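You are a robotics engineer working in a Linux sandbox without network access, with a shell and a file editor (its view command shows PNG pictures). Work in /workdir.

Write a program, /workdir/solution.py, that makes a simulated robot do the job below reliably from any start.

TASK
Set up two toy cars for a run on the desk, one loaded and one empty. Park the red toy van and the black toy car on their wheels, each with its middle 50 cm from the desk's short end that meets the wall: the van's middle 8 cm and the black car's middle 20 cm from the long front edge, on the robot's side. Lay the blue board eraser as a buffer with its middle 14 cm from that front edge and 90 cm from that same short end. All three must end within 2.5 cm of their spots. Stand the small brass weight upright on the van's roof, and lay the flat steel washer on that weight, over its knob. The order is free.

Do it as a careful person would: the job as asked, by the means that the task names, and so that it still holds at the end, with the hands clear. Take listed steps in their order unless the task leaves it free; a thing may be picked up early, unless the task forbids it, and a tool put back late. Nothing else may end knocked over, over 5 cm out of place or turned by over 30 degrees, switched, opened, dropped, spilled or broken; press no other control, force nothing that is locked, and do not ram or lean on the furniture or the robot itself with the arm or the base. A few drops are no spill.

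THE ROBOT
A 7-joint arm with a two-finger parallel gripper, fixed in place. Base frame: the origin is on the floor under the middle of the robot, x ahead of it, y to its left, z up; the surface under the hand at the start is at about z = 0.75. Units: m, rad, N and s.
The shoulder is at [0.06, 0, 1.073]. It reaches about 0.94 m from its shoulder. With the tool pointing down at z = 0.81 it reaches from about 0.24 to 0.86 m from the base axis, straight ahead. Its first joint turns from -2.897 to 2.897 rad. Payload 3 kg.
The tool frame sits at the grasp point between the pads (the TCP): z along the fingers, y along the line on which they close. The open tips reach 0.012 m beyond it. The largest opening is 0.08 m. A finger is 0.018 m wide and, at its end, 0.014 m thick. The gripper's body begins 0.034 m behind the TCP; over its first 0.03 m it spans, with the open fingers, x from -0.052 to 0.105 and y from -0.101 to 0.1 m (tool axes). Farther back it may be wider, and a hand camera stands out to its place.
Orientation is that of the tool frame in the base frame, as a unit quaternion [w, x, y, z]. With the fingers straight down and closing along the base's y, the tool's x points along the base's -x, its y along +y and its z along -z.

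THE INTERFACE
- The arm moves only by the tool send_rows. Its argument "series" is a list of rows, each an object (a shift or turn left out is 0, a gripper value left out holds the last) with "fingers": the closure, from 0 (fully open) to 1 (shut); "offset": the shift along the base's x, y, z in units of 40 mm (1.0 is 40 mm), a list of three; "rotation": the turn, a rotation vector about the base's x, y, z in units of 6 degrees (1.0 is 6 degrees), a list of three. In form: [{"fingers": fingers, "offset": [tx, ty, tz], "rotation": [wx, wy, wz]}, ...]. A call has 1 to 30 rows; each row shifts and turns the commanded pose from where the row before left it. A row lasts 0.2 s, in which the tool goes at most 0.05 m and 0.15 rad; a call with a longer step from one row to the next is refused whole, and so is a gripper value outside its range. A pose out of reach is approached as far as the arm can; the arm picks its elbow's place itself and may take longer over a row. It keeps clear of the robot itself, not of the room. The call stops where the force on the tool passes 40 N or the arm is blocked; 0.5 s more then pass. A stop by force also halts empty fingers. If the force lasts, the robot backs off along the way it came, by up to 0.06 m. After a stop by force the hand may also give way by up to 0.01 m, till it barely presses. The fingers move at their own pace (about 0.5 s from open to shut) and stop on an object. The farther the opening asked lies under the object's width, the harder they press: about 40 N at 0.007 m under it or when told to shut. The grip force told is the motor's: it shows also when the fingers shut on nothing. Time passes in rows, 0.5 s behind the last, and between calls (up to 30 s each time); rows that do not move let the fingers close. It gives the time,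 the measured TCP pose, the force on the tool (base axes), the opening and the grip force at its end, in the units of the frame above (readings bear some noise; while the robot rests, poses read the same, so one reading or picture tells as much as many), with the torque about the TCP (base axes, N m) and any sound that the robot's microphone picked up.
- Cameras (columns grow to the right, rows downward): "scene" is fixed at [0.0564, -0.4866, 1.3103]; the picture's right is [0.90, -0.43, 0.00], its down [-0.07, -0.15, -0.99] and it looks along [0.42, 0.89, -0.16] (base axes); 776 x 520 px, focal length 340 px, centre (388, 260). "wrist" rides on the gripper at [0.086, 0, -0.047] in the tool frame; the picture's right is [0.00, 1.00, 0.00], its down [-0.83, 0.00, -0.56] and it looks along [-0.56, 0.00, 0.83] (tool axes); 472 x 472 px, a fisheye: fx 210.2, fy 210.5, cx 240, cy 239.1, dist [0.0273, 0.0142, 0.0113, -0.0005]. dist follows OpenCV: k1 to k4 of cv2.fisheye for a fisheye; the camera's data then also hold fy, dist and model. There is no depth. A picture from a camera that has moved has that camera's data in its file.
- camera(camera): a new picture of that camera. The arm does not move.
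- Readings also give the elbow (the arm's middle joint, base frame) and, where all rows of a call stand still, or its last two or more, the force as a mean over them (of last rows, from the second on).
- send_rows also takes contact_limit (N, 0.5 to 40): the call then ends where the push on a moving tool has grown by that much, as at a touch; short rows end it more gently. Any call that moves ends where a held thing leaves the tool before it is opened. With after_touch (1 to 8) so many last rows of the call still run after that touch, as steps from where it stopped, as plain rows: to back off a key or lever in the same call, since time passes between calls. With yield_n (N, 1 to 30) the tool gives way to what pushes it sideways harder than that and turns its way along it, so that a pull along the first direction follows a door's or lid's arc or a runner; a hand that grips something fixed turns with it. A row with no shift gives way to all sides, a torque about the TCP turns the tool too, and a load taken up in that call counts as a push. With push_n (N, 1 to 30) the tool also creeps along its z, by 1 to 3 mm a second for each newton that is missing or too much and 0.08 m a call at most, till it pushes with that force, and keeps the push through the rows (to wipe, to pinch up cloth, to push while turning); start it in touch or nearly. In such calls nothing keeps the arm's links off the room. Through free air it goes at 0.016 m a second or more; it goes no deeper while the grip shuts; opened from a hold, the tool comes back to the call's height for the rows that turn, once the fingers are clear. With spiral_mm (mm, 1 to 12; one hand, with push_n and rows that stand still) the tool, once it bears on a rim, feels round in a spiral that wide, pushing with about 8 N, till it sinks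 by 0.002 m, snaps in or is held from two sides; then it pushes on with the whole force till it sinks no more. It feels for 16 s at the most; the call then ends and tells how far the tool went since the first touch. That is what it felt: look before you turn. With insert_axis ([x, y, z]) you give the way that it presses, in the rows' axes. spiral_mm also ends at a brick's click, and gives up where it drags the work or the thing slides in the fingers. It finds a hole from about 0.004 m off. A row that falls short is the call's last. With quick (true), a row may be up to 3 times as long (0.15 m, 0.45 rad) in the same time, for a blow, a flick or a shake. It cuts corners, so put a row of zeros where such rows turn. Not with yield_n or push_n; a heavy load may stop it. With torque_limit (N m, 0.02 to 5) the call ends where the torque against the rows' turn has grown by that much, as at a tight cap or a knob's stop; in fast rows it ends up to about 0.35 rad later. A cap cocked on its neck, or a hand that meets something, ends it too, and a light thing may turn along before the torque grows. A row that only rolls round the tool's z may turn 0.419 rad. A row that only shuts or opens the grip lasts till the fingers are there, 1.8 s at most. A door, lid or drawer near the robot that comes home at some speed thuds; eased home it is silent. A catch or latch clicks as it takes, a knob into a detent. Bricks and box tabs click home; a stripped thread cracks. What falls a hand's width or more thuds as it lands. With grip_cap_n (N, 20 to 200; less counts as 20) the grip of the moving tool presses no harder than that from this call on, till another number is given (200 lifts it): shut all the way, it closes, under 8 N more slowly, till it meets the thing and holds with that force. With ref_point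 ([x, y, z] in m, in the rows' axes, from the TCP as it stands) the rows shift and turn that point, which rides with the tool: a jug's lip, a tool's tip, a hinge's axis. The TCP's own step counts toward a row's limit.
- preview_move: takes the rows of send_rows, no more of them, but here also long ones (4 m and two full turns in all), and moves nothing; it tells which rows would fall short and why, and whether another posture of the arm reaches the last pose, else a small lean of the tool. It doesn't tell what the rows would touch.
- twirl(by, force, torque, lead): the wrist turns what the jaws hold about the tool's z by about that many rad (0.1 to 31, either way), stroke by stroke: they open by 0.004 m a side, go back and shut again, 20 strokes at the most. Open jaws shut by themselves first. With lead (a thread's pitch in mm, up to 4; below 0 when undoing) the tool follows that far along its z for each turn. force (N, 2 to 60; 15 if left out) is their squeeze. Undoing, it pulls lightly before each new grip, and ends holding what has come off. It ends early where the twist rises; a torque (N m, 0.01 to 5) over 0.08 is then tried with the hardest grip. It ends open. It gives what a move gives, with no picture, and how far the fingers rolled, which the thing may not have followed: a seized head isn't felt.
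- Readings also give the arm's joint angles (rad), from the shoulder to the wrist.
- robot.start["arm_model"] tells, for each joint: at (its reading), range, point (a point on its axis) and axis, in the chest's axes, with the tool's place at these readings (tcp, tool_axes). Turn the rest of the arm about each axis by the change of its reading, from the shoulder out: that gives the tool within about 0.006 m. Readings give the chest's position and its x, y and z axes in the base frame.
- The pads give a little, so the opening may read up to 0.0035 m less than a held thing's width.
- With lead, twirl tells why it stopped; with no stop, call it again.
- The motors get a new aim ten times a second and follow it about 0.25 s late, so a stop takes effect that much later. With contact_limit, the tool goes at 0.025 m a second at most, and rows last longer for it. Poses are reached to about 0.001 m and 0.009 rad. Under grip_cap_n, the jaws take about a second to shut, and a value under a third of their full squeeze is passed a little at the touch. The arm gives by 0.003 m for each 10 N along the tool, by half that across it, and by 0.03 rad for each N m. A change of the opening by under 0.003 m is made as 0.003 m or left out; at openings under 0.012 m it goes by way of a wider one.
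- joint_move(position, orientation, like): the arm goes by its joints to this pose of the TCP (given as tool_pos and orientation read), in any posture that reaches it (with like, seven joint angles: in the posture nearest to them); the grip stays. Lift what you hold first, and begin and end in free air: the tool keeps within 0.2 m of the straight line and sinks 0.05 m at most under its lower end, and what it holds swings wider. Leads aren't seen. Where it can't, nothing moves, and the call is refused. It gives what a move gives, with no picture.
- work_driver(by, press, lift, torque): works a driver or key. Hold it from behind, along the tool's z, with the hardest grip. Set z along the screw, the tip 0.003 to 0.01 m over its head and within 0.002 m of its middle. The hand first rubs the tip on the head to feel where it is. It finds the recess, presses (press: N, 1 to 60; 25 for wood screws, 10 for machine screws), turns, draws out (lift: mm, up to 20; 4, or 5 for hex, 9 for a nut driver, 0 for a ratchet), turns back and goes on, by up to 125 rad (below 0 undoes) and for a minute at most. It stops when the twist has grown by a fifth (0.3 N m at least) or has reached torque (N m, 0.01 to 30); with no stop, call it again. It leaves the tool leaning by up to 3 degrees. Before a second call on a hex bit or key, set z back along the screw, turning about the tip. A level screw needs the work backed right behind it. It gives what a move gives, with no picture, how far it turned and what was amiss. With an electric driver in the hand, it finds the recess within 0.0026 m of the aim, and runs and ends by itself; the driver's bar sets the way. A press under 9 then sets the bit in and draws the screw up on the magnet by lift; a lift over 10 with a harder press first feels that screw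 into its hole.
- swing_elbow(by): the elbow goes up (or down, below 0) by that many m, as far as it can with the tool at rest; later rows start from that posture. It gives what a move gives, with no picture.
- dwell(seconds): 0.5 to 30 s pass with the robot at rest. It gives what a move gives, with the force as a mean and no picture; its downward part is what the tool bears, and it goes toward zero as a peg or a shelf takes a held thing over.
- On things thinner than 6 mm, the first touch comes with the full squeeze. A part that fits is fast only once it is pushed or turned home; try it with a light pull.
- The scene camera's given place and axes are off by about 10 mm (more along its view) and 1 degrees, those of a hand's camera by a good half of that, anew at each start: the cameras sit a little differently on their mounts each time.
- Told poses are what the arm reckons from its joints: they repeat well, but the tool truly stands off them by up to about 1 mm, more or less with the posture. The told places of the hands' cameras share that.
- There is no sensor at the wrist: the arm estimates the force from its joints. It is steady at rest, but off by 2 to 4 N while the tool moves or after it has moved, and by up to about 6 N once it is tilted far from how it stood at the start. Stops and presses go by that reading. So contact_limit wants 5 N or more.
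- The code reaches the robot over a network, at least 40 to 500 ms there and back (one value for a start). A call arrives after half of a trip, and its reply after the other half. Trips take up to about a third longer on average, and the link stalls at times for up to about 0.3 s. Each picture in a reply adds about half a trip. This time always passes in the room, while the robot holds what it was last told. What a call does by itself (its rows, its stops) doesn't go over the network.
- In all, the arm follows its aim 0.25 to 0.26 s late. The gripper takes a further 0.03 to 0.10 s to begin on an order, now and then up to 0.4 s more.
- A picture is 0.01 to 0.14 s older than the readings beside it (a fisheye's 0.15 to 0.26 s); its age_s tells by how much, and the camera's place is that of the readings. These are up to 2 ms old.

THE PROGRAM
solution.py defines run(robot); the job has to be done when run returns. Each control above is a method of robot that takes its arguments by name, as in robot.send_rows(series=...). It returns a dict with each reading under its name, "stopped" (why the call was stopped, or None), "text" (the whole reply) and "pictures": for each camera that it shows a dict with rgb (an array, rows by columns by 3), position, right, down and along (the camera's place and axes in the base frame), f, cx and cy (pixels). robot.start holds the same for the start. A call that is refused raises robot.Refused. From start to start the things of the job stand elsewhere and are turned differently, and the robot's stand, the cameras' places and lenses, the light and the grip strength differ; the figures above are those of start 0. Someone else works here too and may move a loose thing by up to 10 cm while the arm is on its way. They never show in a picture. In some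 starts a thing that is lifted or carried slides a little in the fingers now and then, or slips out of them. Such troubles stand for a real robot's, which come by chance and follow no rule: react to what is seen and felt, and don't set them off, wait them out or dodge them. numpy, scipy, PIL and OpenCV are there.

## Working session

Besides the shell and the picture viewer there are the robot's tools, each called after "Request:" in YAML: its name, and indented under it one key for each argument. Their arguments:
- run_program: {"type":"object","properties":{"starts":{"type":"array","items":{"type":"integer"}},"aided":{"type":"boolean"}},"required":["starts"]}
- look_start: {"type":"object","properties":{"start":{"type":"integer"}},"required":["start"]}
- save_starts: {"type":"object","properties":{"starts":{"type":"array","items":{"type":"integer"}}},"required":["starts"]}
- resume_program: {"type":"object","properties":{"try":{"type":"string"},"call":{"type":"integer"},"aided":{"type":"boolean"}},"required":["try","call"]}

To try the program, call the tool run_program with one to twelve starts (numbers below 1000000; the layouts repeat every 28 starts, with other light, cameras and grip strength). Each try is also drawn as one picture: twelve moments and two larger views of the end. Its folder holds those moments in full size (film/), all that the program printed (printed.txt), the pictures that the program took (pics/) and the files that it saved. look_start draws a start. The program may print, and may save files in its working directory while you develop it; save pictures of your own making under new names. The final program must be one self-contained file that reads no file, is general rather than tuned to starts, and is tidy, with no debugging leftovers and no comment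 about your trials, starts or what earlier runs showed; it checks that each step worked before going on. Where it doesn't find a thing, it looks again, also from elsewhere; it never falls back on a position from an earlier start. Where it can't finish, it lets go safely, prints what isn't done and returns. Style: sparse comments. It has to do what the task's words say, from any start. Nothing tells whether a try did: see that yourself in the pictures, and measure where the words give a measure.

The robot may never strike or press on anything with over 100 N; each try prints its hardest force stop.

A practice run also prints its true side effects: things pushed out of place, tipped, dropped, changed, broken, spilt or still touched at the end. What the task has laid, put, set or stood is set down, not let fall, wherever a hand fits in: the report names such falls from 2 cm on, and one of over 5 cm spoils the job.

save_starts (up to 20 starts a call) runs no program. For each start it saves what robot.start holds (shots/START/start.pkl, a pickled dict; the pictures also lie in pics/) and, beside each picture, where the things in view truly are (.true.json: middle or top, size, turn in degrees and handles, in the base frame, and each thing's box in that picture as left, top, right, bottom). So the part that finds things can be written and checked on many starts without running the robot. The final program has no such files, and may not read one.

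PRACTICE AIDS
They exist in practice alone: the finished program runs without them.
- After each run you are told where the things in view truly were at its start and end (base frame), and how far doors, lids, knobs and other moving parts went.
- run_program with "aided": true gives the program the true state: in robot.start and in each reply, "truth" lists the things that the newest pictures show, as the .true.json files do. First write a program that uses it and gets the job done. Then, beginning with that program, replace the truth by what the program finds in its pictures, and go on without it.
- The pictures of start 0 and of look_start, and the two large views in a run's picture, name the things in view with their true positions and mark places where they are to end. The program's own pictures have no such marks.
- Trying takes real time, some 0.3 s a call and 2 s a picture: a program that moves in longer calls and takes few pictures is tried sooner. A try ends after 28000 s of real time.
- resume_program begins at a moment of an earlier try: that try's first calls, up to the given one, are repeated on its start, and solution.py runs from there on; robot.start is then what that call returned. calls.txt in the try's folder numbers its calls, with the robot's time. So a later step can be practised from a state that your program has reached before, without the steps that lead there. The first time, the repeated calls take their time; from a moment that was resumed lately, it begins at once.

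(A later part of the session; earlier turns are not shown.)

```bash
cd /workdir && awk 'length>130 {print FILENAME": "FNR}' src/*.py; wc -l src/*.py; cat mk.sh; cat src/g_job.py
```

```text
  212 src/a_view.py
   55 src/b_desk.py
   83 src/c_spot.py
  171 src/d_fit.py
  151 src/e_room.py
  131 src/f_arm.py
  619 src/g_job.py
 1422 total
#!/bin/bash
# mk.sh [dev]
python - "$@" <<'P'
import glob,sys
s='\n\n'.join(open(f).read() for f in sorted(glob.glob('/workdir/src/*.py')))
for a in sys.argv[1:]: s+=open('/workdir/'+('devhook.py' if a=='dev' else a)).read()
open('/workdir/solution.py','w').write(s); compile(s,'solution.py','exec'); print(len(s.splitlines()),'lines')
P
GOAL = {VAN: (0.50, 0.08, 0), CAR: (0.50, 0.20, 0), ERASER: (0.90, 0.14, 90)}
ORDER = (VAN, ERASER, CAR, WEIGHT, WASHER)
BEARERS = {WEIGHT: {VAN}, WASHER: {VAN, WEIGHT}}
SURE = {VAN: 0.22, CAR: 0.36, ERASER: 0.3, WEIGHT: 0.28, WASHER: 0.25}
CLEAR_FIT = 0.33
TIP_HEIGHT = {VAN: 0.0035, CAR: 0.003, ERASER: 0.013, WEIGHT: 0.002, WASHER: 0.0}
# Carried this high, a slipping thing drops clear of the fingers instead of jamming under them.
CLEARANCE = {VAN: 0.025, CAR: 0.022, ERASER: 0.019, WEIGHT: 0.0, WASHER: 0.0}
ROOF = -0.011  # from the van's middle to its roof's
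SHOULDER = 0.0093  # height of the weight's body, under the knob
ON_END = -45.0  # the tilt that stands an overturned car on its far end
STRETCH = 0.008  # the arm's reserve beyond its easy reach
TRIES = 10
# Where the camera stands for the survey: u, v and yaw from the front edge's direction.
SURVEY = ((0.33, 0.20, 110), (0.47, 0.03, 90), (0.55, 0.30, 240), (0.70, 0.03, 90), (0.72, 0.20, 15), (0.92, 0.22, 90),
          (0.95, 0.03, 90), (1.12, 0.03, 70), (1.20, 0.15, 180), (1.00, 0.36, 225), (0.82, 0.38, 255))


def camera_over(xy, z, yaw, tilt=0.0):
    """The tool pose that puts the camera at this place."""
    return np.r_[np.r_[xy, z] - attitude(yaw, tilt) @ LENS, yaw, tilt]


def tip_depth(tilt):
    return TIP * np.cos(np.radians(tilt)) + 0.009 * abs(np.sin(np.radians(tilt)))


def usable_yaw(yaw, xy):
    return wrap(yaw, bearing(xy) + 45)


def righting_grips(car):
    """From its roof, a car is turned end over end by its higher end; from its side, it is rolled by both ends."""
    length, width, _ = SIZE[car.name]
    if car.lean > 145:
        return [((50 - tilt) / 10 - sign * 5 * car.axes[2, 0], bearing(sign * car.axes[:, 0]), tilt, 0.018, width)
                for sign in (1, -1) for tilt in (50.0, 40.0)]
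    return [(4 + tilt / 5, bearing(-car.axes[:, 2]), tilt, 0.0, length) for tilt in (-20.0, -10.0)]


def grip_options(thing, square, on_rim):
    """Ways to set the hand on a thing, as cost, yaw, tilt, slide along the hand's heading and width gripped."""
    length, width, height = SIZE[thing.name]
    if thing.name not in ROUND:
        width = height + 0.002 if 45 < thing.lean < 145 else width
        slides = np.array([0, -1, 1, -2, 2, -3, 3]) * (0.013 if thing.name == ERASER else 0.008)
        ways = [(tilt / 30 + 60 * abs(slide) + 2 * (abs(slide) > 0.2 * length), thing.yaw + turn, tilt, slide, width)
                for turn in (0, 180) for tilt in (0.0, 20.0, 30.0, 40.0, 50.0) for slide in slides]
        if thing.lean > 45:
            ways = righting_grips(thing) + [(5 + cost, yaw, tilt, *rest) for cost, yaw, tilt, *rest in ways if tilt < 35]
        elif thing.name in CARS:
            ways += [(5 + tilt / 30, thing.yaw + turn, tilt, 0.0, length) for turn in (90, 270) for tilt in (0.0, 30.0)]
            # Far out, a car may have to be taken a little askew; only by its middle, or it rolls away.
            ways += [(7.9, thing.yaw + turn, 30.0, -0.002, width) for turn in (-20, 20, 160, 200)]
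    elif thing.name == WEIGHT and thing.lean > 45:
        away = bearing(-thing.axes[:, 2])
        ways = [(0, away, -15.0, -0.001, width), (1.5, away, -8.0, -0.002, width)]
        ways += [(5, away + turn, 0.0, slide, width) for turn in (0, 90, 180, 270) for slide in (0, -0.005, 0.005)]
    else:
        yaws = square + np.arange(-180, 180, 15)
        if thing.lean > 15:
            yaws = bearing(thing.axes[:, 2]) + np.array([0, 180, -20, 160, 20, 200])
        stances = [(0.0, slide) for slide in (0, -0.003, 0.003, -0.006, 0.006)] + [(-8.0, 0.003), (-16.0, 0.003)]
        ways = [(on_rim * 3 * abs(np.sin(np.radians(yaw - square))) + 400 * abs(slide) - tilt / 16, yaw, tilt, slide, width)
                for yaw in yaws for tilt, slide in stances]
    return [(cost + abs(wrap(yaw - square)) / 150, yaw, *rest) for cost, yaw, *rest in ways]


class Job:
    def __init__(self, robot):
        self.arm = Arm(robot)
        self.things = {}
        self.done = set()
        self.handled = None
        self.shaken = set()
        self.slides = [0.0]
        self.misses = []
        self.desk = self.room = None

    # Looking

    def overlook(self, xy, yaw):
        """A picture from cruising height, as nearly over `xy` as the arm reaches."""
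        pose = camera_over(xy, CRUISE - LENS[2], usable_yaw(yaw, xy))
        pose[3] = np.clip(pose[3], bearing(pose) - 112, bearing(pose) + 202)
        while strain(pose[:3], *pose[3:]) > 0:
            pose[:2] += 0.01 * heading(bearing(pose)) * np.sign(0.55 - np.linalg.norm(pose[:2]))
        self.arm.cruise(pose)
        return self.arm.look()

    def find_desk(self):
        views = [self.arm.look(self.arm.robot.start["pictures"]["wrist"])]
        for turn in (0, 60, -60, 120):
            if turn:
                views.append(self.overlook(0.45 * heading(bearing(self.arm.place)), turn))
            yaw, distance, strength = find_front_edge(views)
            if strength > 0.7:
                break
        if strength < 0.4:
            raise Mishap("the desk's front edge was not found")
        views = []
        for along in (-0.15, -0.32, -0.45, -0.56):
            views.append(self.overlook(along * heading(yaw) + (distance + 0.08) * heading(yaw + 90), yaw + 180))
            end, strength = find_end(views, yaw, distance)
            if strength > 0.45 and along - end < 0.36:
                self.desk = Desk(end * heading(yaw) + distance * heading(yaw + 90), yaw)
                return views
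        raise Mishap("the desk's end at the wall was not found")

    def survey(self):
        return [self.overlook(self.desk.point(u, v), self.desk.yaw + yaw) for u, v, yaw in SURVEY]

    def learn_desk(self):
        views = self.find_desk() + self.survey()
        points = grid(self.desk.point(0.7, 0.2), 0.65, 0.22, 0.001, self.desk.yaw)
        calibrate(views, points, 0.001, self.desk.coords(points)[..., 1] > 0.045)
        for view in views:
            view.clear = view.find_clear()
        yaw, distance, _ = find_front_edge(views, find_front_edge(views))
        end = find_end(views, yaw, distance)[0]
        # The rounded edges turn dark a little inside the outline.
        self.desk = Desk((end - 0.009) * heading(yaw) + (distance - 0.0015) * heading(yaw + 90), yaw)
        self.room = Room(self.desk, views)
        for name in ORDER:
            if self.note(self.search(name, views)):
                self.room.erase(self.things[name])

    def others(self, *names):
        return [thing for name, thing in self.things.items() if name not in names]

    def riders(self, name):
        van = self.things.get(VAN) if name == VAN else None
        return [thing.name for thing in self.others(name) if thing.aloft and is_over(van, thing.xy)]

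    def beside(self, name):
        return self.others(name, *self.riders(name))

    def note(self, thing):
        """Remember a thing's pose, if there is one; what rides on it has gone along."""
        if thing:
            old = self.things.get(thing.name)
            if old and np.abs(thing.points() - old.points()).max() > 0.005:
                for name in self.riders(thing.name):
                    self.things[name] = Thing(name, thing.place + thing.axes @ ((self.things[name].place - old.place) @ old.axes))
                    self.done.discard(name)
            self.things[thing.name] = thing
        return thing

    def search(self, name, views, near=None, reach=0.17):
        """The thing as the pictures show it, roughly, or None."""
        centre, size = (self.desk.point(0.75, 0.26), (0.75, 0.3)) if near is None else (near, (reach + 0.05,) * 2)
        points = grid(centre, *size, 0.002, self.desk.yaw)
        allowed = (self.desk.coords(points) > 0.005).all(-1)
        if near is not None:
            allowed &= np.linalg.norm(points - near, axis=-1) < reach
        leads = [spot(name, views, points, allowed)]
        van = self.things.get(VAN)
        if name in ROUND and van and (near is None or is_over(van, near, reach)):
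            roof = grid(van.xy, 0.06, 0.06, 0.001, self.desk.yaw)
            leads += [spot(name, views, roof, np.linalg.norm(roof - van.xy, axis=-1) < 0.035, TOP + SIZE[VAN][2] + up)
                      for up in {0, SHOULDER * (name == WASHER)}]
        lead = best_of(leads)
        if lead.score > SURE[name]:
            return lead
        if name == VAN and name in self.shaken and near is not None and CAR in self.things:
            # A toppled van shows its dark underside.
            lead = spot(CAR, views, points, allowed & ~self.room.footprint(self.things[CAR], 0.012)[self.room.cells(points)])
            if lead.score > SURE[CAR]:
                return standing(VAN, lead.xy, lead.yaw)
        return None

    def find(self, name):
        """Look near the thing's last place from two sides, then all over the desk."""
        self.done.discard(name)
        last = self.things.get(name)
        if last and self.note(self.search(name, [self.overlook(last.xy, self.desk.yaw + turn) for turn in (200, 70)], last.xy)):
            return
        if not self.note(self.search(name, self.survey())):
            self.things.pop(name, None)
            raise Mishap(f"the {name} was not found")
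        if not last:
            self.room.erase(self.things[name])

    def glance(self, name):
        """On the way to a thing, see that nothing along its route has been shifted."""
        u = (self.desk.coords(self.things[name].xy)[0] + GOAL.get(name, GOAL[VAN])[0]) / 2
        xy = self.desk.point(u, 0.14)
        view = self.overlook(xy, self.desk.yaw + 90)
        for thing in self.others(name, WASHER):
            shown = np.linalg.norm(thing.xy - xy) < 0.33 and view.shows(thing) > 0.999
            if shown and not thing.aloft:
                seen = self.search(thing.name, [view], thing.xy, 0.05)
                if not seen or not seen.is_near(thing):
                    self.find(thing.name)

    def travel(self, pose):
        """Take the empty hand to a pose: up as far as needed, across and down."""
        arm = self.arm
        way = np.linspace(arm.pose, pose, 25)
        way[:, 2] = z = max(arm.place[2], pose[2])
        points = np.array([p[:3] + hand_points(arm.opening) @ attitude(*p[3:]).T for p in way])
        z += max(0, self.room.lift(self.room.heights(self.others(), 0.012), points).max() + 0.01)
        if z > 0.9 or np.linalg.norm(pose[:2] - arm.place[:2]) > 0.2 or overreaches(way[0], way[-1]) or arm.wound:
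            arm.cruise(np.r_[pose[:2], CRUISE, pose[3:]])
        else:
            if z > arm.place[2] + 0.002:
                arm.rise(z - arm.place[2], 0.02)
            arm.move(np.r_[pose[:2], z, pose[3:]], step=0.02)
        if abs(arm.place[2] - pose[2]) > 0.002:
            arm.move(pose, step=0.02)

    def is_free(self, pose, heights):
        points = pose[:3] + hand_points(0.08) @ attitude(*pose[3:]).T
        return strain(pose[:3], *pose[3:]) == 0 and self.room.lift(heights, points) < 0

    def look_down(self, thing, yaw, tilt=0.0, aside=0.0, height=None):
        """A close picture from over the thing, with the hand turned as nearly to `yaw` as there is room for."""
        heights = self.room.heights(self.others(), 0.012)
        z = thing.place[2] + (height or (0.1 if thing.name in ROUND else 0.14))
        options = [(abs(turn) + abs(lean - tilt) + 2000 * up + 2000 * back, yaw + turn, lean, up, back)
                   for turn in range(-180, 180, 15) for lean in {0.0, tilt, 30.0, 45.0}
                   for up in (0, 0.03, 0.06, 0.12) for back in (0, 0.03, 0.06, 0.11)]
        for _, angle, lean, up, back in sorted(options):
            pose = camera_over(thing.xy - (back + aside) * heading(angle), z + up, usable_yaw(angle, thing.xy), lean)
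            if self.is_free(pose, heights):
                self.travel(pose)
                return self.arm.look()
        raise Mishap(f"there is no way to look at the {thing.name}")

    def sight(self, guess, view):
        van, views = self.things.get(VAN), [view]
        if guess.name in ROUND and is_over(van, guess.xy, 0.014):
            van = fit(van, views, (0, 1, 3))
            van = self.things[VAN] = van if van.score > CLEAR_FIT * view.shows(van) else self.check(VAN)
            if guess.name == WASHER:
                views += [self.look_down(guess, van.yaw + turn, aside=0.07) for turn in (10, 180)]
        thing = measure(guess, views, van)
        if thing.name in self.shaken:
            flanks = [self.look_down(thing, thing.yaw + turn, aside=0.115, height=0.075) for turn in (90, 270)]
            lying = posture(thing, views + flanks)
            if lying.lean > 45:
                return fit(lying, views, (0, 1, 3))
            if thing.score > CLEAR_FIT:
                self.shaken.discard(thing.name)
        if thing.name == WASHER and thing.aloft and thing.lean < 14 and shows_brass(views, thing, 0.004):
            self.things[WEIGHT] = standing(WEIGHT, thing.xy, 0, TOP + SIZE[VAN][2])
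        return thing

    def examine(self, name):
        """The thing's pose from a close look; it is searched for where it has gone."""
        for _ in range(5):
            if name not in self.things:
                self.find(name)
            guess = self.things[name]
            grasps = self.grasps(guess)
            view = self.look_down(guess, *(grasps[0][0][3:] if grasps else [self.desk.yaw + 90]))
            lead = self.search(name, [view], guess.xy, 0.06) or guess
            if not lead.is_near(guess):
                self.note(lead)
                continue
            thing = self.sight(lead, view)
            if thing.score > CLEAR_FIT:
                return self.note(thing)
            self.find(name)
        raise Mishap(f"the {name} could not be made out")

    # Handling

    def grasps(self, thing, ignore=None):
        """Ways to take the thing, the best first, each as (pose, opening, width gripped)."""
        name = thing.name
        if name == WASHER:
            tips = max(TOP, thing.place[2] - 0.003)
        elif name in CARS and thing.lean > 45:
            tips = TOP + 0.002
        else:
            tips = TIP_HEIGHT[name] + (thing.points()[:, 2].min() if thing.aloft else TOP)
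        under = {WEIGHT: VAN, WASHER: WEIGHT}.get(name) if thing.aloft else None
        others = self.others(name, ignore, under)
        maps = [(price, self.room.heights(others, margin)) for price, margin in ((0, 0.012), (0.7, 0.008), (2, 0.004), (6, 0.0))]
< truncated lines 298-334 >
        self.done.discard(name)
        self.misses.append(pose)
        arm.grip(opening)
        arm.settle(pose + [0, 0, height + 0.006, 0, 0])
        # A washer on the desk is so flat that the tips have to feel for the top.
        feel = pose[2] - tip_depth(pose[4]) < TOP + 0.001
        touched = arm.lower(pose - [0, 0, 0.004, 0, 0], 0.0005) if feel else arm.lower(pose, 0.004, 7)
        if touched and arm.place[2] > pose[2] + 0.002:
            raise Mishap("the fingers landed on something")
        if feel:
            arm.rise(0.0004)
        arm.grip(0)
        if not 0.65 * width < arm.opening < width + 0.002:
            raise Mishap(f"the fingers did not get the {name}")
        self.misses.pop()
        if name in CARS and thing.lean < 14:
            # Fingers that closed on after a slip would shoot the car away.
            arm.grip(arm.opening - 0.004)
        arm.load = arm.opening
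        return Hold(thing, arm.pose, arm.opening)

    def roll_closer(self, car):
        """A car that is too far out to be gripped is rolled in, with the fingertips on its roof."""
        arm, name = self.arm, car.name
        way = heading(wrap(car.yaw, bearing(car.xy) + 180, 180))
        poses = [np.r_[car.xy + ahead * way, TOP + SIZE[name][2] + tip_depth(45), bearing(car.xy) + 180, 45]
                 for ahead in (0.0, 0.01, 0.02)]
        pose = min(poses, key=lambda pose: max(strain(pose[:3], *pose[3:]), STRETCH / 2))
        body = np.vstack([car.points(), pose[:3] + hand_points(0) @ attitude(*pose[3:]).T])
        heights = self.room.heights(self.others(name), 0.004)
        runs = []
        for run in np.arange(0.01, 0.1, 0.01):
            if self.room.lift(heights, body + np.r_[run * way, 0]) > 0.002:
                break
            grasps = self.grasps(standing(name, car.xy + run * way, car.yaw))
            runs += [(strain(grasp[:3], *grasp[3:]), run) for grasp, *_ in grasps[:1]]
        if not runs or strain(pose[:3], *pose[3:]) > STRETCH:
            raise Mishap(f"there is no way to take the {name}")
        shift = min(runs)[1] * way
        self.travel(pose + [0, 0, 0.012, 0, 0])
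        self.handled = name
        arm.grip(0)
        arm.settle(pose + [0, 0, 0.006, 0, 0], 0.002)
        if not arm.lower(pose - [0, 0, 0.01, 0, 0], 0.0007):
            raise Mishap(f"the fingers missed the {name}")
        arm.rise(-0.001)
        arm.move(arm.pose + np.r_[shift, 0, 0, 0], step=0.003)
        self.note(standing(name, car.xy + shift, car.yaw))
        self.let_go()

    def route(self, hold, start, end):
        return self.room.route(self.beside(hold.name), hold.body(), start, end, hold.name in CARS)

    def carry(self, hold, end):
        arm = self.arm
        poses = self.route(hold, arm.pose, end)
        poses[:, 2] = np.maximum(poses[:, 2], hold.pose(end[:2], TOP + CLEARANCE[hold.name], arm.yaw, arm.tilt)[2])
        try:
            arm.move(poses[0], step=0.006)
            arm.move(*poses[1:], step=0.01)
        finally:
            self.note(hold.below(arm.pose))

    def set_down(self, hold, pose):
        """Lower what is held till it is felt to rest, and let go; a washer pressed on its rim would flip."""
        arm = self.arm
        floor = TOP + (0.001 if hold.name == WASHER else -0.003)
        arm.settle(np.r_[pose[:2], arm.place[2], pose[3:]], 0.001)
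        arm.lower(np.r_[pose[:2], hold.pose(pose[:2], floor, *pose[3:])[2:]])
        if pose[4] == ON_END:
            self.tip_over(hold)
        self.release(hold, SIZE[hold.name][2] + 0.015)

    def tip_over(self, hold):
        """Let a car that stands on its far end pivot between the pads, down onto its wheels."""
        arm = self.arm
        top, radius = arm.pose, arm.place[2] - TOP
        arc = [top + np.r_[-radius * sin * heading(top[3]), radius * (cos - 1), 0, -top[4] * (1 - cos) / 0.7]
               for cos, sin in map(heading, range(6, 73, 6))]
        arm.move(*arc, step=0.003)
        arm.lower(np.r_[arm.place[:2], TOP + TIP + 0.001, arm.pose[3:]])

    def release(self, hold, rise):
        """Ease the grip, then open clear of the thing's full width: a soft one springs back."""
        arm = self.arm
        arm.grip(arm.opening + 0.006)
        arm.grip(hold.width + 0.012)
        arm.rise(rise, 0.008)
        arm.grip(0.08)

    def let_go(self):
        """Set down whatever the fingers still hold, and take the hand up out of the way."""
        arm = self.arm
        arm.load = None
        arm.send([{}, {}])
        if arm.squeezes and arm.opening > 0.003:
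            arm.lower(np.r_[arm.place[:2], TOP + tip_depth(arm.tilt), arm.pose[3:]], 0.0015)
            arm.grip(1.4 * arm.opening + 0.01)
        arm.follow([np.r_[arm.place[:2], max(arm.place[2], TOP + 0.075), arm.pose[3:]]], 0.01)
        arm.grip(0.08)

    # The steps of the job

    def at_goal(self, name):
        u, v, yaw = GOAL[name]
        return standing(name, self.desk.point(u, v), self.desk.yaw + yaw)

    def is_placed(self, thing, within=0.012):
        if thing.name in GOAL:
            goal = self.at_goal(thing.name)
            return thing.lean < 14 and thing.distance(goal) < within and abs(wrap(thing.yaw - goal.yaw, period=180)) < 25
        van, weight = self.things.get(VAN), self.things.get(WEIGHT)
        if not van or not weight or thing.lean > 14:
            return False
        off = np.abs((thing.xy - van.xy) @ van.axes[:2, :2] - [ROOF, 0])
        if thing.name == WEIGHT:
            return all(off < [0.008, 0.0035])
        level = TOP + SIZE[VAN][2] + SHOULDER + 0.002
        return all(off < [0.012, 0.007]) and thing.distance(weight) < 0.004 and abs(thing.place[2] - level) < 0.003

    def check(self, name, within=0.012):
        """Look closely at a thing and note whether it is where it belongs."""
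        self.done.discard(name)
        thing = self.examine(name)
        if self.is_placed(thing, within):
            self.done |= {name, WEIGHT} if name == WASHER else {name}
        return thing

    def destination(self, hold, start):
        """The tool pose that rests what was taken at `start` where it belongs."""
        name, tilt = hold.name, start[4]
        if name in GOAL:
            goal = self.at_goal(name)
            turns = wrap(goal.yaw - hold.below(start).yaw) + 180 * np.arange(-2, 3)
            backward = (name == VAN) * 100 * np.array([0, 1, 0, 1, 0])
            costs = np.abs(turns) + backward + [1e5 * strain(goal.place, start[3] + turn, tilt) for turn in turns]
            return hold.pose(goal.xy, TOP, start[3] + turns[costs.argmin()], tilt)
        van, roof = self.things[VAN], TOP + SIZE[VAN][2]
        yaw = wrap(van.yaw + 90, self.desk.yaw + 90, 180)
        if name == WEIGHT:
            return hold.pose(van.xy + ROOF * heading(van.yaw), roof, yaw, tilt)
        # The roof falls toward the rear, and the knob leans with it.
        return hold.pose(self.things[WEIGHT].xy - 0.0004 * heading(van.yaw), roof + SIZE[WEIGHT][2] + 0.003, yaw, tilt)

    def crowding(self, thing):
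        """Another thing that leaves the fingers no room to take this one."""
        if self.grasps(thing):
            return None
        return next((other for other in self.beside(thing.name) if self.grasps(thing, other.name)), None)

    def in_the_way(self, thing):
        """Another thing on this one's goal or in the lane to it, and that lane as a row of things."""
        room, name = self.room, thing.name
        start, _, width = self.best_grasp(thing)
        hold = Hold(thing, start, width)
        poses = self.route(hold, start, self.destination(hold, start))
        lane = [hold.below(pose) for pose in poses[::2]]
        for other in self.beside(name):
            if other.name not in self.done:
                on_goal = name in GOAL and (room.footprint(self.at_goal(name), 0.024) & room.footprint(other)).any()
                if on_goal or other.name != WASHER and self.is_flown_over(other, hold, start, poses):
                    return other, lane
        return None, lane

    def is_flown_over(self, other, hold, start, poses):
        area = self.room.footprint(other)
        high = [pose for pose in poses if pose[2] > start[2] + CARRY + 0.004]
        return any(area[self.room.cells(pose[:3] + hold.points @ attitude(*pose[3:]).T)].any() for pose in high)

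    def spare_pose(self, hold, lane):
        """The tool pose for the nearest bare place off the lane; a toppled thing is turned toward upright in it."""
        room, arm, name = self.room, self.arm, hold.name
        tilt, yaws = arm.tilt, [self.desk.yaw + 90]
        if name in CARS and hold.lean > 145 and tilt > 35:
            tilt, yaws = ON_END, self.desk.yaw + np.array([0, 180])
        elif name != WASHER and hold.lean > 45 and tilt < -3:
            tilt, yaws = 52.0, yaws if name in CARS else self.desk.yaw + np.array([0, 90, 135, 180])
        elif name in GOAL:
            # A car on its side can be rolled best with its roof toward the robot.
            axis, aim, step = (2, -90, 360) if 45 < hold.lean < 145 else (0, 0, 90 if name == ERASER else 180)
            yaws = arm.yaw + wrap(self.desk.yaw + aim - bearing(arm.axes @ hold.axes[:, axis])) + np.arange(-360, 361, step)
        taken = self.beside(name) + [self.at_goal(key) for key in GOAL] + list(lane)
        tight, roomy = (room.heights(taken, margin) for margin in (0.016, 0.032))
        places = grid(self.desk.point(0.75, 0.15), 0.47, 0.11, 0.01, self.desk.yaw).reshape(-1, 2)
        options = []
        for yaw in yaws:
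            pose = hold.pose(np.zeros(2), TOP, yaw, tilt)
            tcp = pose[:3] + lifted(places, 0.0)
            points = tcp[:, None] + hold.body(0.008) @ attitude(yaw, tilt).T
            inside = self.desk.coords(points[:, :len(hold.points)])[..., 1].min(1)
            price = np.linalg.norm(places - arm.place[:2], axis=1) + abs(yaw - arm.yaw) / 2000
            price += 0.06 * (room.lift(roomy, points) > 0) + 3 * np.maximum(0.07 - inside, 0) * (name != ERASER)
            price += 5 * np.maximum(0.6 - np.linalg.norm(places, axis=1), 0) * (abs(tilt - arm.tilt) > 5)
            far = strain(tcp, yaw, tilt, 0.025) + strain(tcp, yaw, arm.tilt) > 0
            price[(room.lift(tight, points) > 0) | (inside < RIM + 0.006) | far] = np.inf
            options.append((price.min(), np.r_[tcp[price.argmin()], yaw, tilt]))
        price, pose = min(options, key=lambda option: option[0])
        if price == np.inf:
            raise Mishap(f"there is no free place for the {name}")
        return pose

    def put_aside(self, hold, lane=()):
        pose = self.spare_pose(hold, lane)
        self.carry(hold, pose)
        if abs(pose[4] - self.arm.tilt) > 5:
            above = pose + [0, 0, CARRY, 0, 0]
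            self.arm.move(np.r_[above[:4], self.arm.tilt], above, step=0.01)
        self.set_down(hold, pose)

    def thread(self, pose):
        """Lower the washer round the knob; where it lands on the knob instead, try a little to each side."""
        arm = self.arm
        for shift in [np.zeros(2)] + [0.0012 * heading(pose[3] + turn) for turn in (0, 180, 90, 270)]:
            aim = pose + np.r_[shift, 0, 0, 0]
            arm.lower(aim, 0.002)
            arm.settle(aim, 0.0004)
            arm.lower(aim - [0, 0, 0.009, 0, 0], 0.0007)
            if arm.place[2] < aim[2] - 0.007:
                return True
            arm.rise(aim[2] - arm.place[2], 0.002)
        return False

    def crown_weight(self, hold, pose):
        """Lower the washer over the knob, unless it has slid in the fingers or the weight has gone."""
        arm = self.arm
        self.done.discard(WEIGHT)
        self.carry(hold, pose)
        view = arm.look()
        # A slide that reads the same after a fresh grip is the camera's error.
        self.slides.append(hold.slide(view))
        slid = np.abs(np.subtract(self.slides[:-1], self.slides[-1])).min() > 0.0014
        if slid or not shows_brass([view], self.things[WEIGHT], -0.001) or not self.thread(pose):
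            return self.put_aside(hold)
        self.things[WASHER] = standing(WASHER, self.things[WEIGHT].xy, 0, TOP + SIZE[VAN][2] + SHOULDER)
        self.release(hold, 0.018)

    def advance(self, name):
        """One try at bringing a thing to where it belongs."""
        if name in self.things and not self.things[name].aloft:
            self.glance(name)
        thing = self.check(name)
        if name in self.done:
            return
        if blocker := self.crowding(thing):
            return self.put_aside(self.pick(self.examine(blocker.name)))
        if name in CARS and thing.lean < 14 and not self.grasps(thing):
            return self.roll_closer(thing)
        if thing.lean > 14 or name == WASHER and (thing.place[2] > TOP + 0.003 or self.is_on_rim(thing)):
            return self.put_aside(self.pick(thing))
        if not BEARERS.get(name, set()) <= self.done:
            return
        blocker, lane = self.in_the_way(thing)
        if blocker:
            return self.put_aside(self.pick(self.examine(blocker.name)), lane)
        hold = self.pick(thing)
        pose = self.destination(hold, self.arm.pose)
        if name == WASHER:
            return self.crown_weight(hold, pose)
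        self.carry(hold, pose)
        self.set_down(hold, pose)

    def next_step(self, tries):
        """A washer up on the van hides the weight, so it goes first; else each thing waits for what bears it."""
        if WASHER in self.riders(VAN) and WASHER not in self.done and tries[WASHER] < TRIES:
            return WASHER
        return next((name for name in ORDER if name not in self.done and tries[name] < TRIES
                     and BEARERS.get(name, set()) <= self.done), None)

    def attempt(self, step, name, *args):
        try:
            step(name, *args)
        except (Mishap, self.arm.robot.Refused) as trouble:
            print(f"{name}: {trouble}")
            self.shaken |= {self.handled} & set(CARS)
            self.let_go()

    def work(self):
        tries = dict.fromkeys(ORDER, 0)
        while self.next_step(tries):
            while name := self.next_step(tries):
                tries[name] += 1
                self.attempt(self.advance, name)
                if self.handled:
                    self.attempt(self.check, self.handled)
                    self.handled = None
            for name in (ERASER, CAR, VAN, WASHER):
                if name in self.done:
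                    self.done.discard(WEIGHT if name == WASHER else name)
                    self.attempt(self.check, name, 0.018)


def run(robot):
    job = Job(robot)
    try:
        job.learn_desk()
        job.work()
    except Exception as trouble:
        print(f"Stopped: {trouble}")
    job.let_go()
    job.arm.follow([np.r_[job.arm.place[:2], CRUISE, job.arm.pose[3:]]], 0.025)
    left = [name for name in ORDER if name not in job.done]
    print("Not done: " + ", ".join(left) if left else "Done.")
```

```bash
cd /workdir && cat src/f_arm.py src/e_room.py; cat tmp/meas.py; cat tmp/e2.py; cat tmp/e1.py
```

```text
class Mishap(Exception):
    """A step went wrong; things have to be looked at anew."""


class Arm:
    """Every move starts from the measured pose. A pose is x, y, z, yaw and tilt."""

    def __init__(self, robot):
        self.robot = robot
        self.mount = np.zeros(6)
        self.shifts = []
        self.load = None
        self.note(robot.start)

    def note(self, reading):
        self.reading, joints = reading, reading["joint angles"]
        self.place = np.array(reading["tool_pos"])
        self.axes = from_quaternion(reading["orientation"])
        self.opening, self.squeezes = reading["gripper_width"], reading["finger_force"] > 2
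        self.yaw = wrap(bearing(self.axes[:, 1]) - 90, bearing(self.place) - np.degrees(joints[6]))
        self.tilt = float(np.degrees(np.arcsin(self.axes[2, 0])))
        self.pose = np.r_[self.place, self.yaw, self.tilt]
        self.wound = abs(joints[2]) > 1.4 or abs(joints[4]) > 1.8

    def send(self, rows, **limits):
        self.note(self.robot.send_rows(series=rows, **limits))
        stopped = self.reading["stopped"]
        if self.load and (self.opening < 0.8 * self.load or not self.squeezes or "left the tool" in (stopped or "")):
            self.load = None
            raise Mishap("it slipped from the fingers")
        return not stopped

    def follow(self, poses, step=0.035, **limits):
        """Go through the poses; False where the arm was stopped."""
        path = [self.pose]
        for pose in poses:
            leg = pose - path[-1]
            count = max(1, int(np.ceil(max(np.linalg.norm(leg[:3]) / step, np.linalg.norm(leg[3:]) / 6.5))))
            path.extend(np.linspace(path[-1], pose, count + 1)[1:])
        path = np.array(path + [path[-1]])
        axes = Rotation.from_matrix([self.axes] + [attitude(*pose[3:]) for pose in path[1:]])
        turns = (axes[1:] * axes[:-1].inv()).as_rotvec(degrees=True)
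        turns /= np.maximum(1, np.linalg.norm(turns, axis=1, keepdims=True) / 8.4)
        rows = [{"offset": (shift / 0.04).tolist(), "rotation": (turn / 6).tolist()}
                for shift, turn in zip(np.diff(path[:, :3], axis=0), turns)]
        return all(self.send(rows[k:k + 30], **limits) for k in range(0, len(rows), 30))

    def move(self, *poses, step=0.035, **limits):
        if not self.follow(poses, step, **limits):
            raise Mishap("the arm was stopped")

    def settle(self, pose, within=0.0006):
        for _ in range(5):
            off = np.abs(self.pose - pose)
            if np.hypot(*off[:2]) < within and off[2] < 0.002 and off[3] < 1.5:
                break
            self.move(pose, step=0.005)
        if np.linalg.norm(self.place - pose[:3]) > 0.004:
            raise Mishap("the arm does not get there")

    def rise(self, by, step=0.01):
        self.move(self.pose + [0, 0, by, 0, 0], step=step)

    def cruise(self, pose):
        """Go up and over to a high pose, drawing in first where a turn would overreach."""
        self.move(np.r_[self.place[:2], max(CRUISE, self.place[2]), self.pose[3:]], step=0.022)
        if self.wound:
            self.unwind()
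        if overreaches(self.pose, pose):
            self.move(*(np.r_[0.55 * heading(bearing(end)), pose[2], end[3], min(end[4], 30)] for end in (self.pose, pose)))
        self.move(pose)
        if abs(self.reading["joint angles"][2]) > 0.3:
            self.note(self.robot.swing_elbow(by=0.3))

    def unwind(self):
        """Bring shoulder and wrist back from their far sides, where the joints soon run out."""
        side = bearing(self.place)
        place = np.r_[0.5 * heading(side), CRUISE + 0.06]
        self.move(np.r_[place, self.yaw, 0.0])
        cos, sin = heading(side / 2).tolist()
        like = [float(np.radians(side)), -0.3, 0.0, 2.5, 0.0, 0.9, 0.0]
        self.note(self.robot.joint_move(position=place.tolist(), orientation=[0.0, -sin, cos, 0.0], like=like))

    def lower(self, pose, step=0.001, force=5):
        """Go down with care; True where something was touched."""
        return not self.follow([pose], step, contact_limit=force)

    def grip(self, opening):
        self.load = None
        self.send([{"fingers": float(np.clip(1 - opening / 0.08, 0, 1))}, {}, {}], grip_cap_n=20)

    def look(self, picture=None):
        picture = picture or self.robot.camera(camera="wrist")["pictures"]["wrist"]
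        self.shifts.append(self.place + self.axes @ LENS - picture["position"])
        return View(picture, self.reading, self.mount, np.median(self.shifts[:12], 0))


def skew(thing, yaw):
    """The angle by which a car on its wheels swivels as the fingers close on it."""
    return wrap(yaw - thing.yaw, period=90) * (thing.name in CARS and thing.lean < 14)


class Hold:
    """A thing in the fingers, given in tool axes; the pads centre and square it between them."""

    def __init__(self, thing, pose, opening):
        tool = attitude(*pose[3:])
        thing = Thing(thing.name, thing.place, thing.yaw + skew(thing, pose[3]), thing.pitch, thing.roll)
        self.name, self.lean, self.opening = thing.name, thing.lean, opening
        self.middle = (thing.place - pose[:3]) @ tool * [1, 0, 1]
        self.axes = tool.T @ thing.axes
        self.points = self.middle + (thing.points() - thing.place) @ tool
        self.width = np.ptp(self.points[:, 1])

    def body(self, gap=0.0):
        return np.vstack([self.points, hand_points(self.opening + 2 * gap)])

    def pose(self, xy, floor, yaw, tilt):
        """The tool pose that rests the thing on this floor with its middle over `xy`."""
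        tool = attitude(yaw, tilt)
        return np.r_[xy - (tool @ self.middle)[:2], floor - (self.points @ tool[2]).min(), yaw, tilt]

    def below(self, pose):
        """The thing as it would stand on the desk under a hand at this pose."""
        tool = attitude(*pose[3:])
        return standing(self.name, pose[:2] + (tool @ self.middle)[:2], bearing(tool @ self.axes[:, 0]))

    def slide(self, view):
        """How far a washer has slid along the pads; only its top face shows, as its sides mirror the desk."""
        face = view.tcp + view.tool @ self.middle + [0, 0, SIZE[self.name][2] / 2]
        return (fit(Thing(self.name, face), [view], (0, 1)).place - face) @ view.tool[:, 0]
CELL = 0.004
CLUTTER = 0.025
WALL = 0.5
HEADROOM = 0.006
CARRY = 0.012
CRUISE = 0.975
RIM = 0.032  # width of the desk's rounded front edge


def span(a, b, step):
    return np.linspace(a, b, int(np.ceil(abs(b - a) / step)) + 1)


def hand_points(opening):
    """Points on the underside of the hand and the wrist, in tool axes."""
    parts = [corners([-0.032, 0, 0.032], span(-0.102, 0.102, 0.016), [-0.034]),
             corners([-0.032, 0.032], span(-0.102, 0.102, 0.03), [-0.07, -0.1]),
             corners(span(0.05, 0.105, 0.015), [-0.016, 0, 0.016], [-0.034]),
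             corners([-0.052], span(-0.05, 0.05, 0.02), [-0.055, -0.1]),
             disc(0.05, -0.13)[::2], disc(0.085, -0.17)[::2], disc(0.065, -0.22)[::2], disc(0.055, -0.28)[::2]]
    for side in (-1, 1):
        parts.append(corners([-0.009, 0, 0.009], side * (opening / 2 + np.array([0, 0.007, 0.014])), [TIP]))
        parts.append(corners([-0.011, 0, 0.011], [side * (opening / 2 + 0.026)], [-0.015]))
    return np.vstack(parts)


def strain(place, yaw, tilt, reserve=0.0):
    """By how many metres a tool pose asks too much of the arm's length or of its last joint; 0 in reach."""
    along = attitude(yaw, tilt)[:, 2]
    wrist = place - 0.207 * along
    radial = np.arctan2(wrist[..., 1], wrist[..., 0])
    arm = wrist - lifted(0.06 * np.stack([np.cos(radial), np.sin(radial)], -1), 1.073)
    length = np.hypot(arm @ along, np.linalg.norm(np.cross(arm, along), axis=-1) - 0.088)
    twist = np.abs(yaw - np.degrees(radial) - 45) - 160
    return np.maximum(length + reserve - 0.708, 0) + np.maximum(0.3 - length, 0) + 0.002 * np.maximum(twist, 0)


def overreaches(start, end):
    """Whether the straight way between two poses asks more of the arm than its ends do."""
    strains = [strain(pose[:3], *pose[3:]) for pose in np.linspace(start, end, 25)]
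    return max(strains) > max(strains[0], strains[-1]) + 0.001


class Room:
    """Heights over the desk: its clutter as surveyed, and the job's things as last seen."""

    def __init__(self, desk, views):
        self.desk = desk
        self.points = grid(desk.point(0.76, 0.28), 0.76, 0.44, CELL, desk.yaw)
        self.origin = desk.coords(self.points[0, 0])
        self.u, self.v = np.moveaxis(desk.coords(self.points), -1, 0)
        wood = [ramp(np.abs(v.red), 0.2, 0.1) * ramp(np.abs(v.yellow), 0.3, 0.15) * v.plain() for v in views]
        clutter = ~(fuse(views, wood, self.points, TOP + 0.003, 2.0) > 0.25) & (self.v > RIM + 0.004) & (self.u > 0.04)
        may_rise = ndimage.binary_dilation(clutter, iterations=3) | (self.v > 0.5)
        self.fixed = np.maximum(np.where(clutter, CLUTTER, -1), self.carve(views, may_rise)).astype(np.float32)
        self.fixed[self.u < 0.02] = WALL

    def carve(self, views, may_rise):
        """Tall things are dark: keep the places in the air that look dark from every side."""
        darks = [cv2.morphologyEx((v.light < -0.45).astype(np.float32), cv2.MORPH_CLOSE, np.ones((9, 9))) for v in views]
        levels = np.arange(0.05, 0.2, 0.01)
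        solid = []
        for level in levels:
            seen = dark = 0
            for view, image in zip(views, darks):
                value, clear = np.moveaxis(view.sample(np.dstack([image, view.clear]), lifted(self.points, TOP + level)), -1, 0)
                seen, dark = seen + (clear > 0.99), dark + (clear > 0.99) * value
            solid.append((seen >= 3) & (dark > 0.85 * seen) & may_rise & (self.v > 0.1))
        labels, _ = ndimage.label(ndimage.binary_opening(np.array(solid), np.ones((3, 3, 3))))
        # A small patch afloat is only where dark things line up.
        real = np.bincount(labels.ravel()) >= 150
        real[labels[0]] = True
        return np.where(real[labels] & (labels > 0), levels[:, None, None] + 0.01, -1).max(0)

    def erase(self, thing):
        """Take one of the job's things out of the fixed clutter."""
        self.fixed[self.footprint(thing, 0.005)] = -1
        clutter = self.fixed > 0
        self.fixed[self.footprint(thing, 0.014) & ~ndimage.binary_opening(clutter, np.ones((3, 3)))] = -1

    def cells(self, xy):
        at = np.rint((self.desk.coords(xy) - self.origin) / CELL).astype(int)
        return np.clip(at[..., 1], 0, self.u.shape[0] - 1), np.clip(at[..., 0], 0, self.u.shape[1] - 1)

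    def footprint(self, thing, margin=0.0):
        mask = np.zeros(self.u.shape, np.uint8)
        rows, cols = self.cells(thing.points())
        cv2.fillConvexPoly(mask, cv2.convexHull(np.stack([cols, rows], 1).astype(np.int32)), 1)
        return cv2.distanceTransform(1 - mask, cv2.DIST_L2, 5) * CELL <= margin

    def heights(self, things, margin):
        heights = self.fixed.copy()
        for thing in things:
            area = self.footprint(thing)
            heights[area] = np.maximum(heights[area], thing.points()[:, 2].max() - TOP)
        reach = np.linalg.norm(grid([0, 0], margin, margin, CELL), axis=-1) <= margin + CELL / 4
        return cv2.dilate(heights, reach.astype(np.uint8))

    def lift(self, heights, points):
        """How far these points would have to rise to clear everything."""
        return (heights[self.cells(points)] + HEADROOM - (points[..., 2] - TOP)).max(-1)

    def route(self, things, body, start, end, rolls):
        """Tool poses that take the hand and its load low over the desk, from just above `start` to above `end`."""
        yaw, tilt = start[3:]
        above = max(0, start[2] + (body @ attitude(yaw, tilt)[2]).min() - TOP)
        place = start[:3] - [0, 0, above]
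        step = 2 * CELL
        here, there = self.desk.coords(place), self.desk.coords(end)
        low = np.floor((np.minimum(np.minimum(here, there) - 0.15, [9, 0.04]) - here) / step)
        high = np.ceil((np.maximum(here, there) + 0.15 - here) / step)
        lattice = here + step * np.stack(np.meshgrid(np.arange(low[0], high[0] + 1), np.arange(low[1], high[1] + 1)), -1)
        xy, v = self.desk.corner + lattice @ self.desk.axes, lattice[..., 1]
        turns = round((end[3] - yaw) / 15)
        yaws = yaw + 15.0 * np.arange(min(turns, 0) - 6, max(turns, 0) + 7)
        maps = [np.pad(self.heights(things, margin), 100, mode="edge") for margin in (0.004, 0.016)]
        row, col = np.rint((lattice[0, 0] - self.origin)[::-1] / CELL).astype(int) + 100
        lifts = np.full((2, len(yaws), *v.shape), CARRY)
        costs = np.zeros(lifts.shape[1:])
        for k, angle in enumerate(yaws):
            points = body @ attitude(angle, tilt).T
            shifts = np.rint(points[:, :2] @ self.desk.axes.T / CELL).astype(int) + [col, row]
            for (c, r), z in zip(shifts, points[:, 2] + place[2] - TOP):
                for lift, heights in zip(lifts[:, k], maps):
                    np.maximum(lift, heights[r:r + 2 * len(v):2, c:c + 2 * v.shape[1]:2] + HEADROOM - z, out=lift)
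            askew = abs(np.sin(np.radians(angle - self.desk.yaw))) * rolls
            costs[k] = 1 + askew + (6 + 6 * askew) * ramp(v, 0.085, 0.03) + 3000 * strain(lifted(xy, place[2]), angle, tilt)
        first = (6 - min(turns, 0), -int(low[1]), -int(low[0]))
        lifts[0][first] = CARRY + above
        extra = (lifts - CARRY) / 0.02
        costs += 4 * extra[0] + extra[0] ** 2 + 1.5 * extra[1]
        last = (first[0] + turns, *np.rint((there - lattice[0, 0])[::-1] / step).astype(int))
        k, r, c = cheapest_way(costs, first, last)
        way = np.column_stack([xy[r, c], ndimage.maximum_filter1d(lifts[0][k, r, c], 5), yaws[k]])
        way = np.vstack([way[:1], ndimage.uniform_filter1d(way, 3, axis=0), [*end[:2], way[-1, 2], end[3]]])
        way[0, 2] = way[1, 2]
        return np.column_stack([way + [0, 0, place[2], 0], np.full(len(way), tilt)])


def cheapest_way(costs, first, last):
    """Indices of the cheapest chain of neighbouring cells through layers of cost."""
    index = np.arange(costs.size).reshape(costs.shape)
    links = [(index[:-1], index[1:], 1.5), (index[:, :-1], index[:, 1:], 1.0), (index[:, :, :-1], index[:, :, 1:], 1.0),
             (index[:, :-1, :-1], index[:, 1:, 1:], 1.42), (index[:, :-1, 1:], index[:, 1:, :-1], 1.42)]
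    a, b, length = (np.concatenate([np.broadcast_to(link[i], link[0].shape).ravel() for link in links]) for i in range(3))
    graph = csr_matrix((length * (costs.flat[a] + costs.flat[b]), (a, b)), (costs.size,) * 2)
    previous = dijkstra(graph, directed=False, indices=index[last], return_predecessors=True)[1]
    chain = [index[first]]
    while chain[-1] != index[last]:
        chain.append(previous[chain[-1]])
    return np.unravel_index(chain, costs.shape)
import numpy as np
# start: desk, van, car, eraser, weight, washer (from the reports)
R={50646:[(.752,.349),(.249,.43),(.336,.516),(.574,.187),(.242,.44),(.241,.442)],
50008:[(.787,.313),(.287,.394),(.371,.479),(.611,.154),(.278,.402),(.277,.402)],
50066:[(.752,.349),(.25,.431),(.334,.515),(.571,.19),(.242,.438),(.239,.437)],
50124:[(.752,.349),(.249,.432),(.335,.516),(.574,.188),(.24,.438),(.239,.439)],
50182:[(.752,.349),(.249,.43),(.335,.515),(.575,.189),(.24,.437),(.239,.437)],
50240:[(.717,.384),(.212,.468),(.298,.552),(.537,.225),(.204,.476),(.204,.476)],
50385:[(.717,.314),(.214,.396),(.3,.482),(.538,.154),(.204,.404),(.203,.404)],
50472:[(.787,.384),(.284,.467),(.371,.55),(.61,.224),(.276,.474),(.274,.475)],
50298:[(.752,.42),(.248,.503),(.336,.587),(.574,.261),(.239,.513),(.238,.514)],
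50327:[(.787,.384),(.282,.468),(.369,.552),(.608,.226),(.273,.478),(.273,.478)],
50443:[(.752,.278),(.25,.36),(.334,.445),(np.nan,np.nan),(.241,.368),(.24,.368)],
50530:[(.681,.349),(.177,.435),(.263,.517),(.502,.193),(.169,.445),(.169,.445)]}
G=np.array([(-.504,.083),(-.419,.168),(-.179,-.158)])
for k,v in R.items():
    v=np.array(v); print(k,np.round(1000*np.linalg.norm(v[1:4]-v[0]-G,axis=1),1),'washer-weight',round(1000*np.linalg.norm(v[4]-v[5]),1))
import sys; sys.path.insert(0,'.'); sys.path.insert(0,'tmp')
from dev import *
import io,contextlib
with contextlib.redirect_stdout(io.StringIO()): from meas import R
S=src(); ims=[]
for k,v in R.items():
    P=cleanrun(S,'043_start%d'%k)
    for e in (P[-1],):
        c=proj(e[1],[*v[4],0.781]); im=crop(e[1]['rgb'],c,50,320); cv2.putText(im,str(k),(5,20),0,0.6,(255,255,255),2); ims.append(im)
sheet(ims,4)
import sys; sys.path.insert(0,'.')
from dev import *
S=src(); job=replay(S,'043_start50443'); goal=np.array([.752-.179,.278-.158])
ims=[]
for e in job.P[-9:]:
    v=job.mk(e); t=S['standing']('eraser',goal,45)
    if v.shows(t)>0.95:
        f=S['fit'](t,[v],(0,1,3)); print(e[0],f.xy*1000,f.yaw,f.score,'off goal mm',np.linalg.norm(f.xy-goal)*1000)
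    ims.append(cv2.resize(e[1]['rgb'][:,:,::-1],(400,400)))
sheet(ims,3)
```

```bash
cd /workdir && ./mk.sh && cp solution.py good_062.py && rm -rf tmp/src_062 && cp -r src tmp/src_062 && python -m pyflakes solution.py 2>&1 | head; python -c "
print([80024+29*k for k in range(28)], [(80024+29*k)%28 for k in range(28)])"; grep -n '#' solution.py | head -60
```

```text
1434 lines
python3.13: No module named pyflakes
[80024, 80053, 80082, 80111, 80140, 80169, 80198, 80227, 80256, 80285, 80314, 80343, 80372, 80401, 80430, 80459, 80488, 80517, 80546, 80575, 80604, 80633, 80662, 80691, 80720, 80749, 80778, 80807] [0, 1, 2, 3, 4, 5, 6, 7, 8, 9, 10, 11, 12, 13, 14, 15, 16, 17, 18, 19, 20, 21, 22, 23, 24, 25, 26, 27]
369:# Convex parts about each thing's middle; -1 marks a hole.
522:        # A circle suits a lying weight fairly well, too.
536:RIM = 0.032  # width of the desk's rounded front edge
599:        # A small patch afloat is only where dark things line up.
822:# Carried this high, a slipping thing drops clear of the fingers instead of jamming under them.
824:ROOF = -0.011  # from the van's middle to its roof's
825:SHOULDER = 0.0093  # height of the weight's body, under the knob
826:ON_END = -45.0  # the tilt that stands an overturned car on its far end
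827:STRETCH = 0.008  # the arm's reserve beyond its easy reach
829:# Where the camera stands for the survey: u, v and yaw from the front edge's direction.
868:            # Far out, a car may have to be taken a little askew; only by its middle, or it rolls away.
895:    # Looking
936:        # The rounded edges turn dark a little inside the outline.
981:            # A toppled van shows its dark underside.
1082:    # Handling
1137:        # A washer on the desk is so flat that the tips have to feel for the top.
1149:            # Fingers that closed on after a slip would shoot the car away.
1234:    # The steps of the job
1274:        # The roof falls toward the rear, and the knob leans with it.
1311:            # A car on its side can be rolled best with its roof toward the robot.
1361:        # A slide that reads the same after a fresh grip is the camera's error.
```

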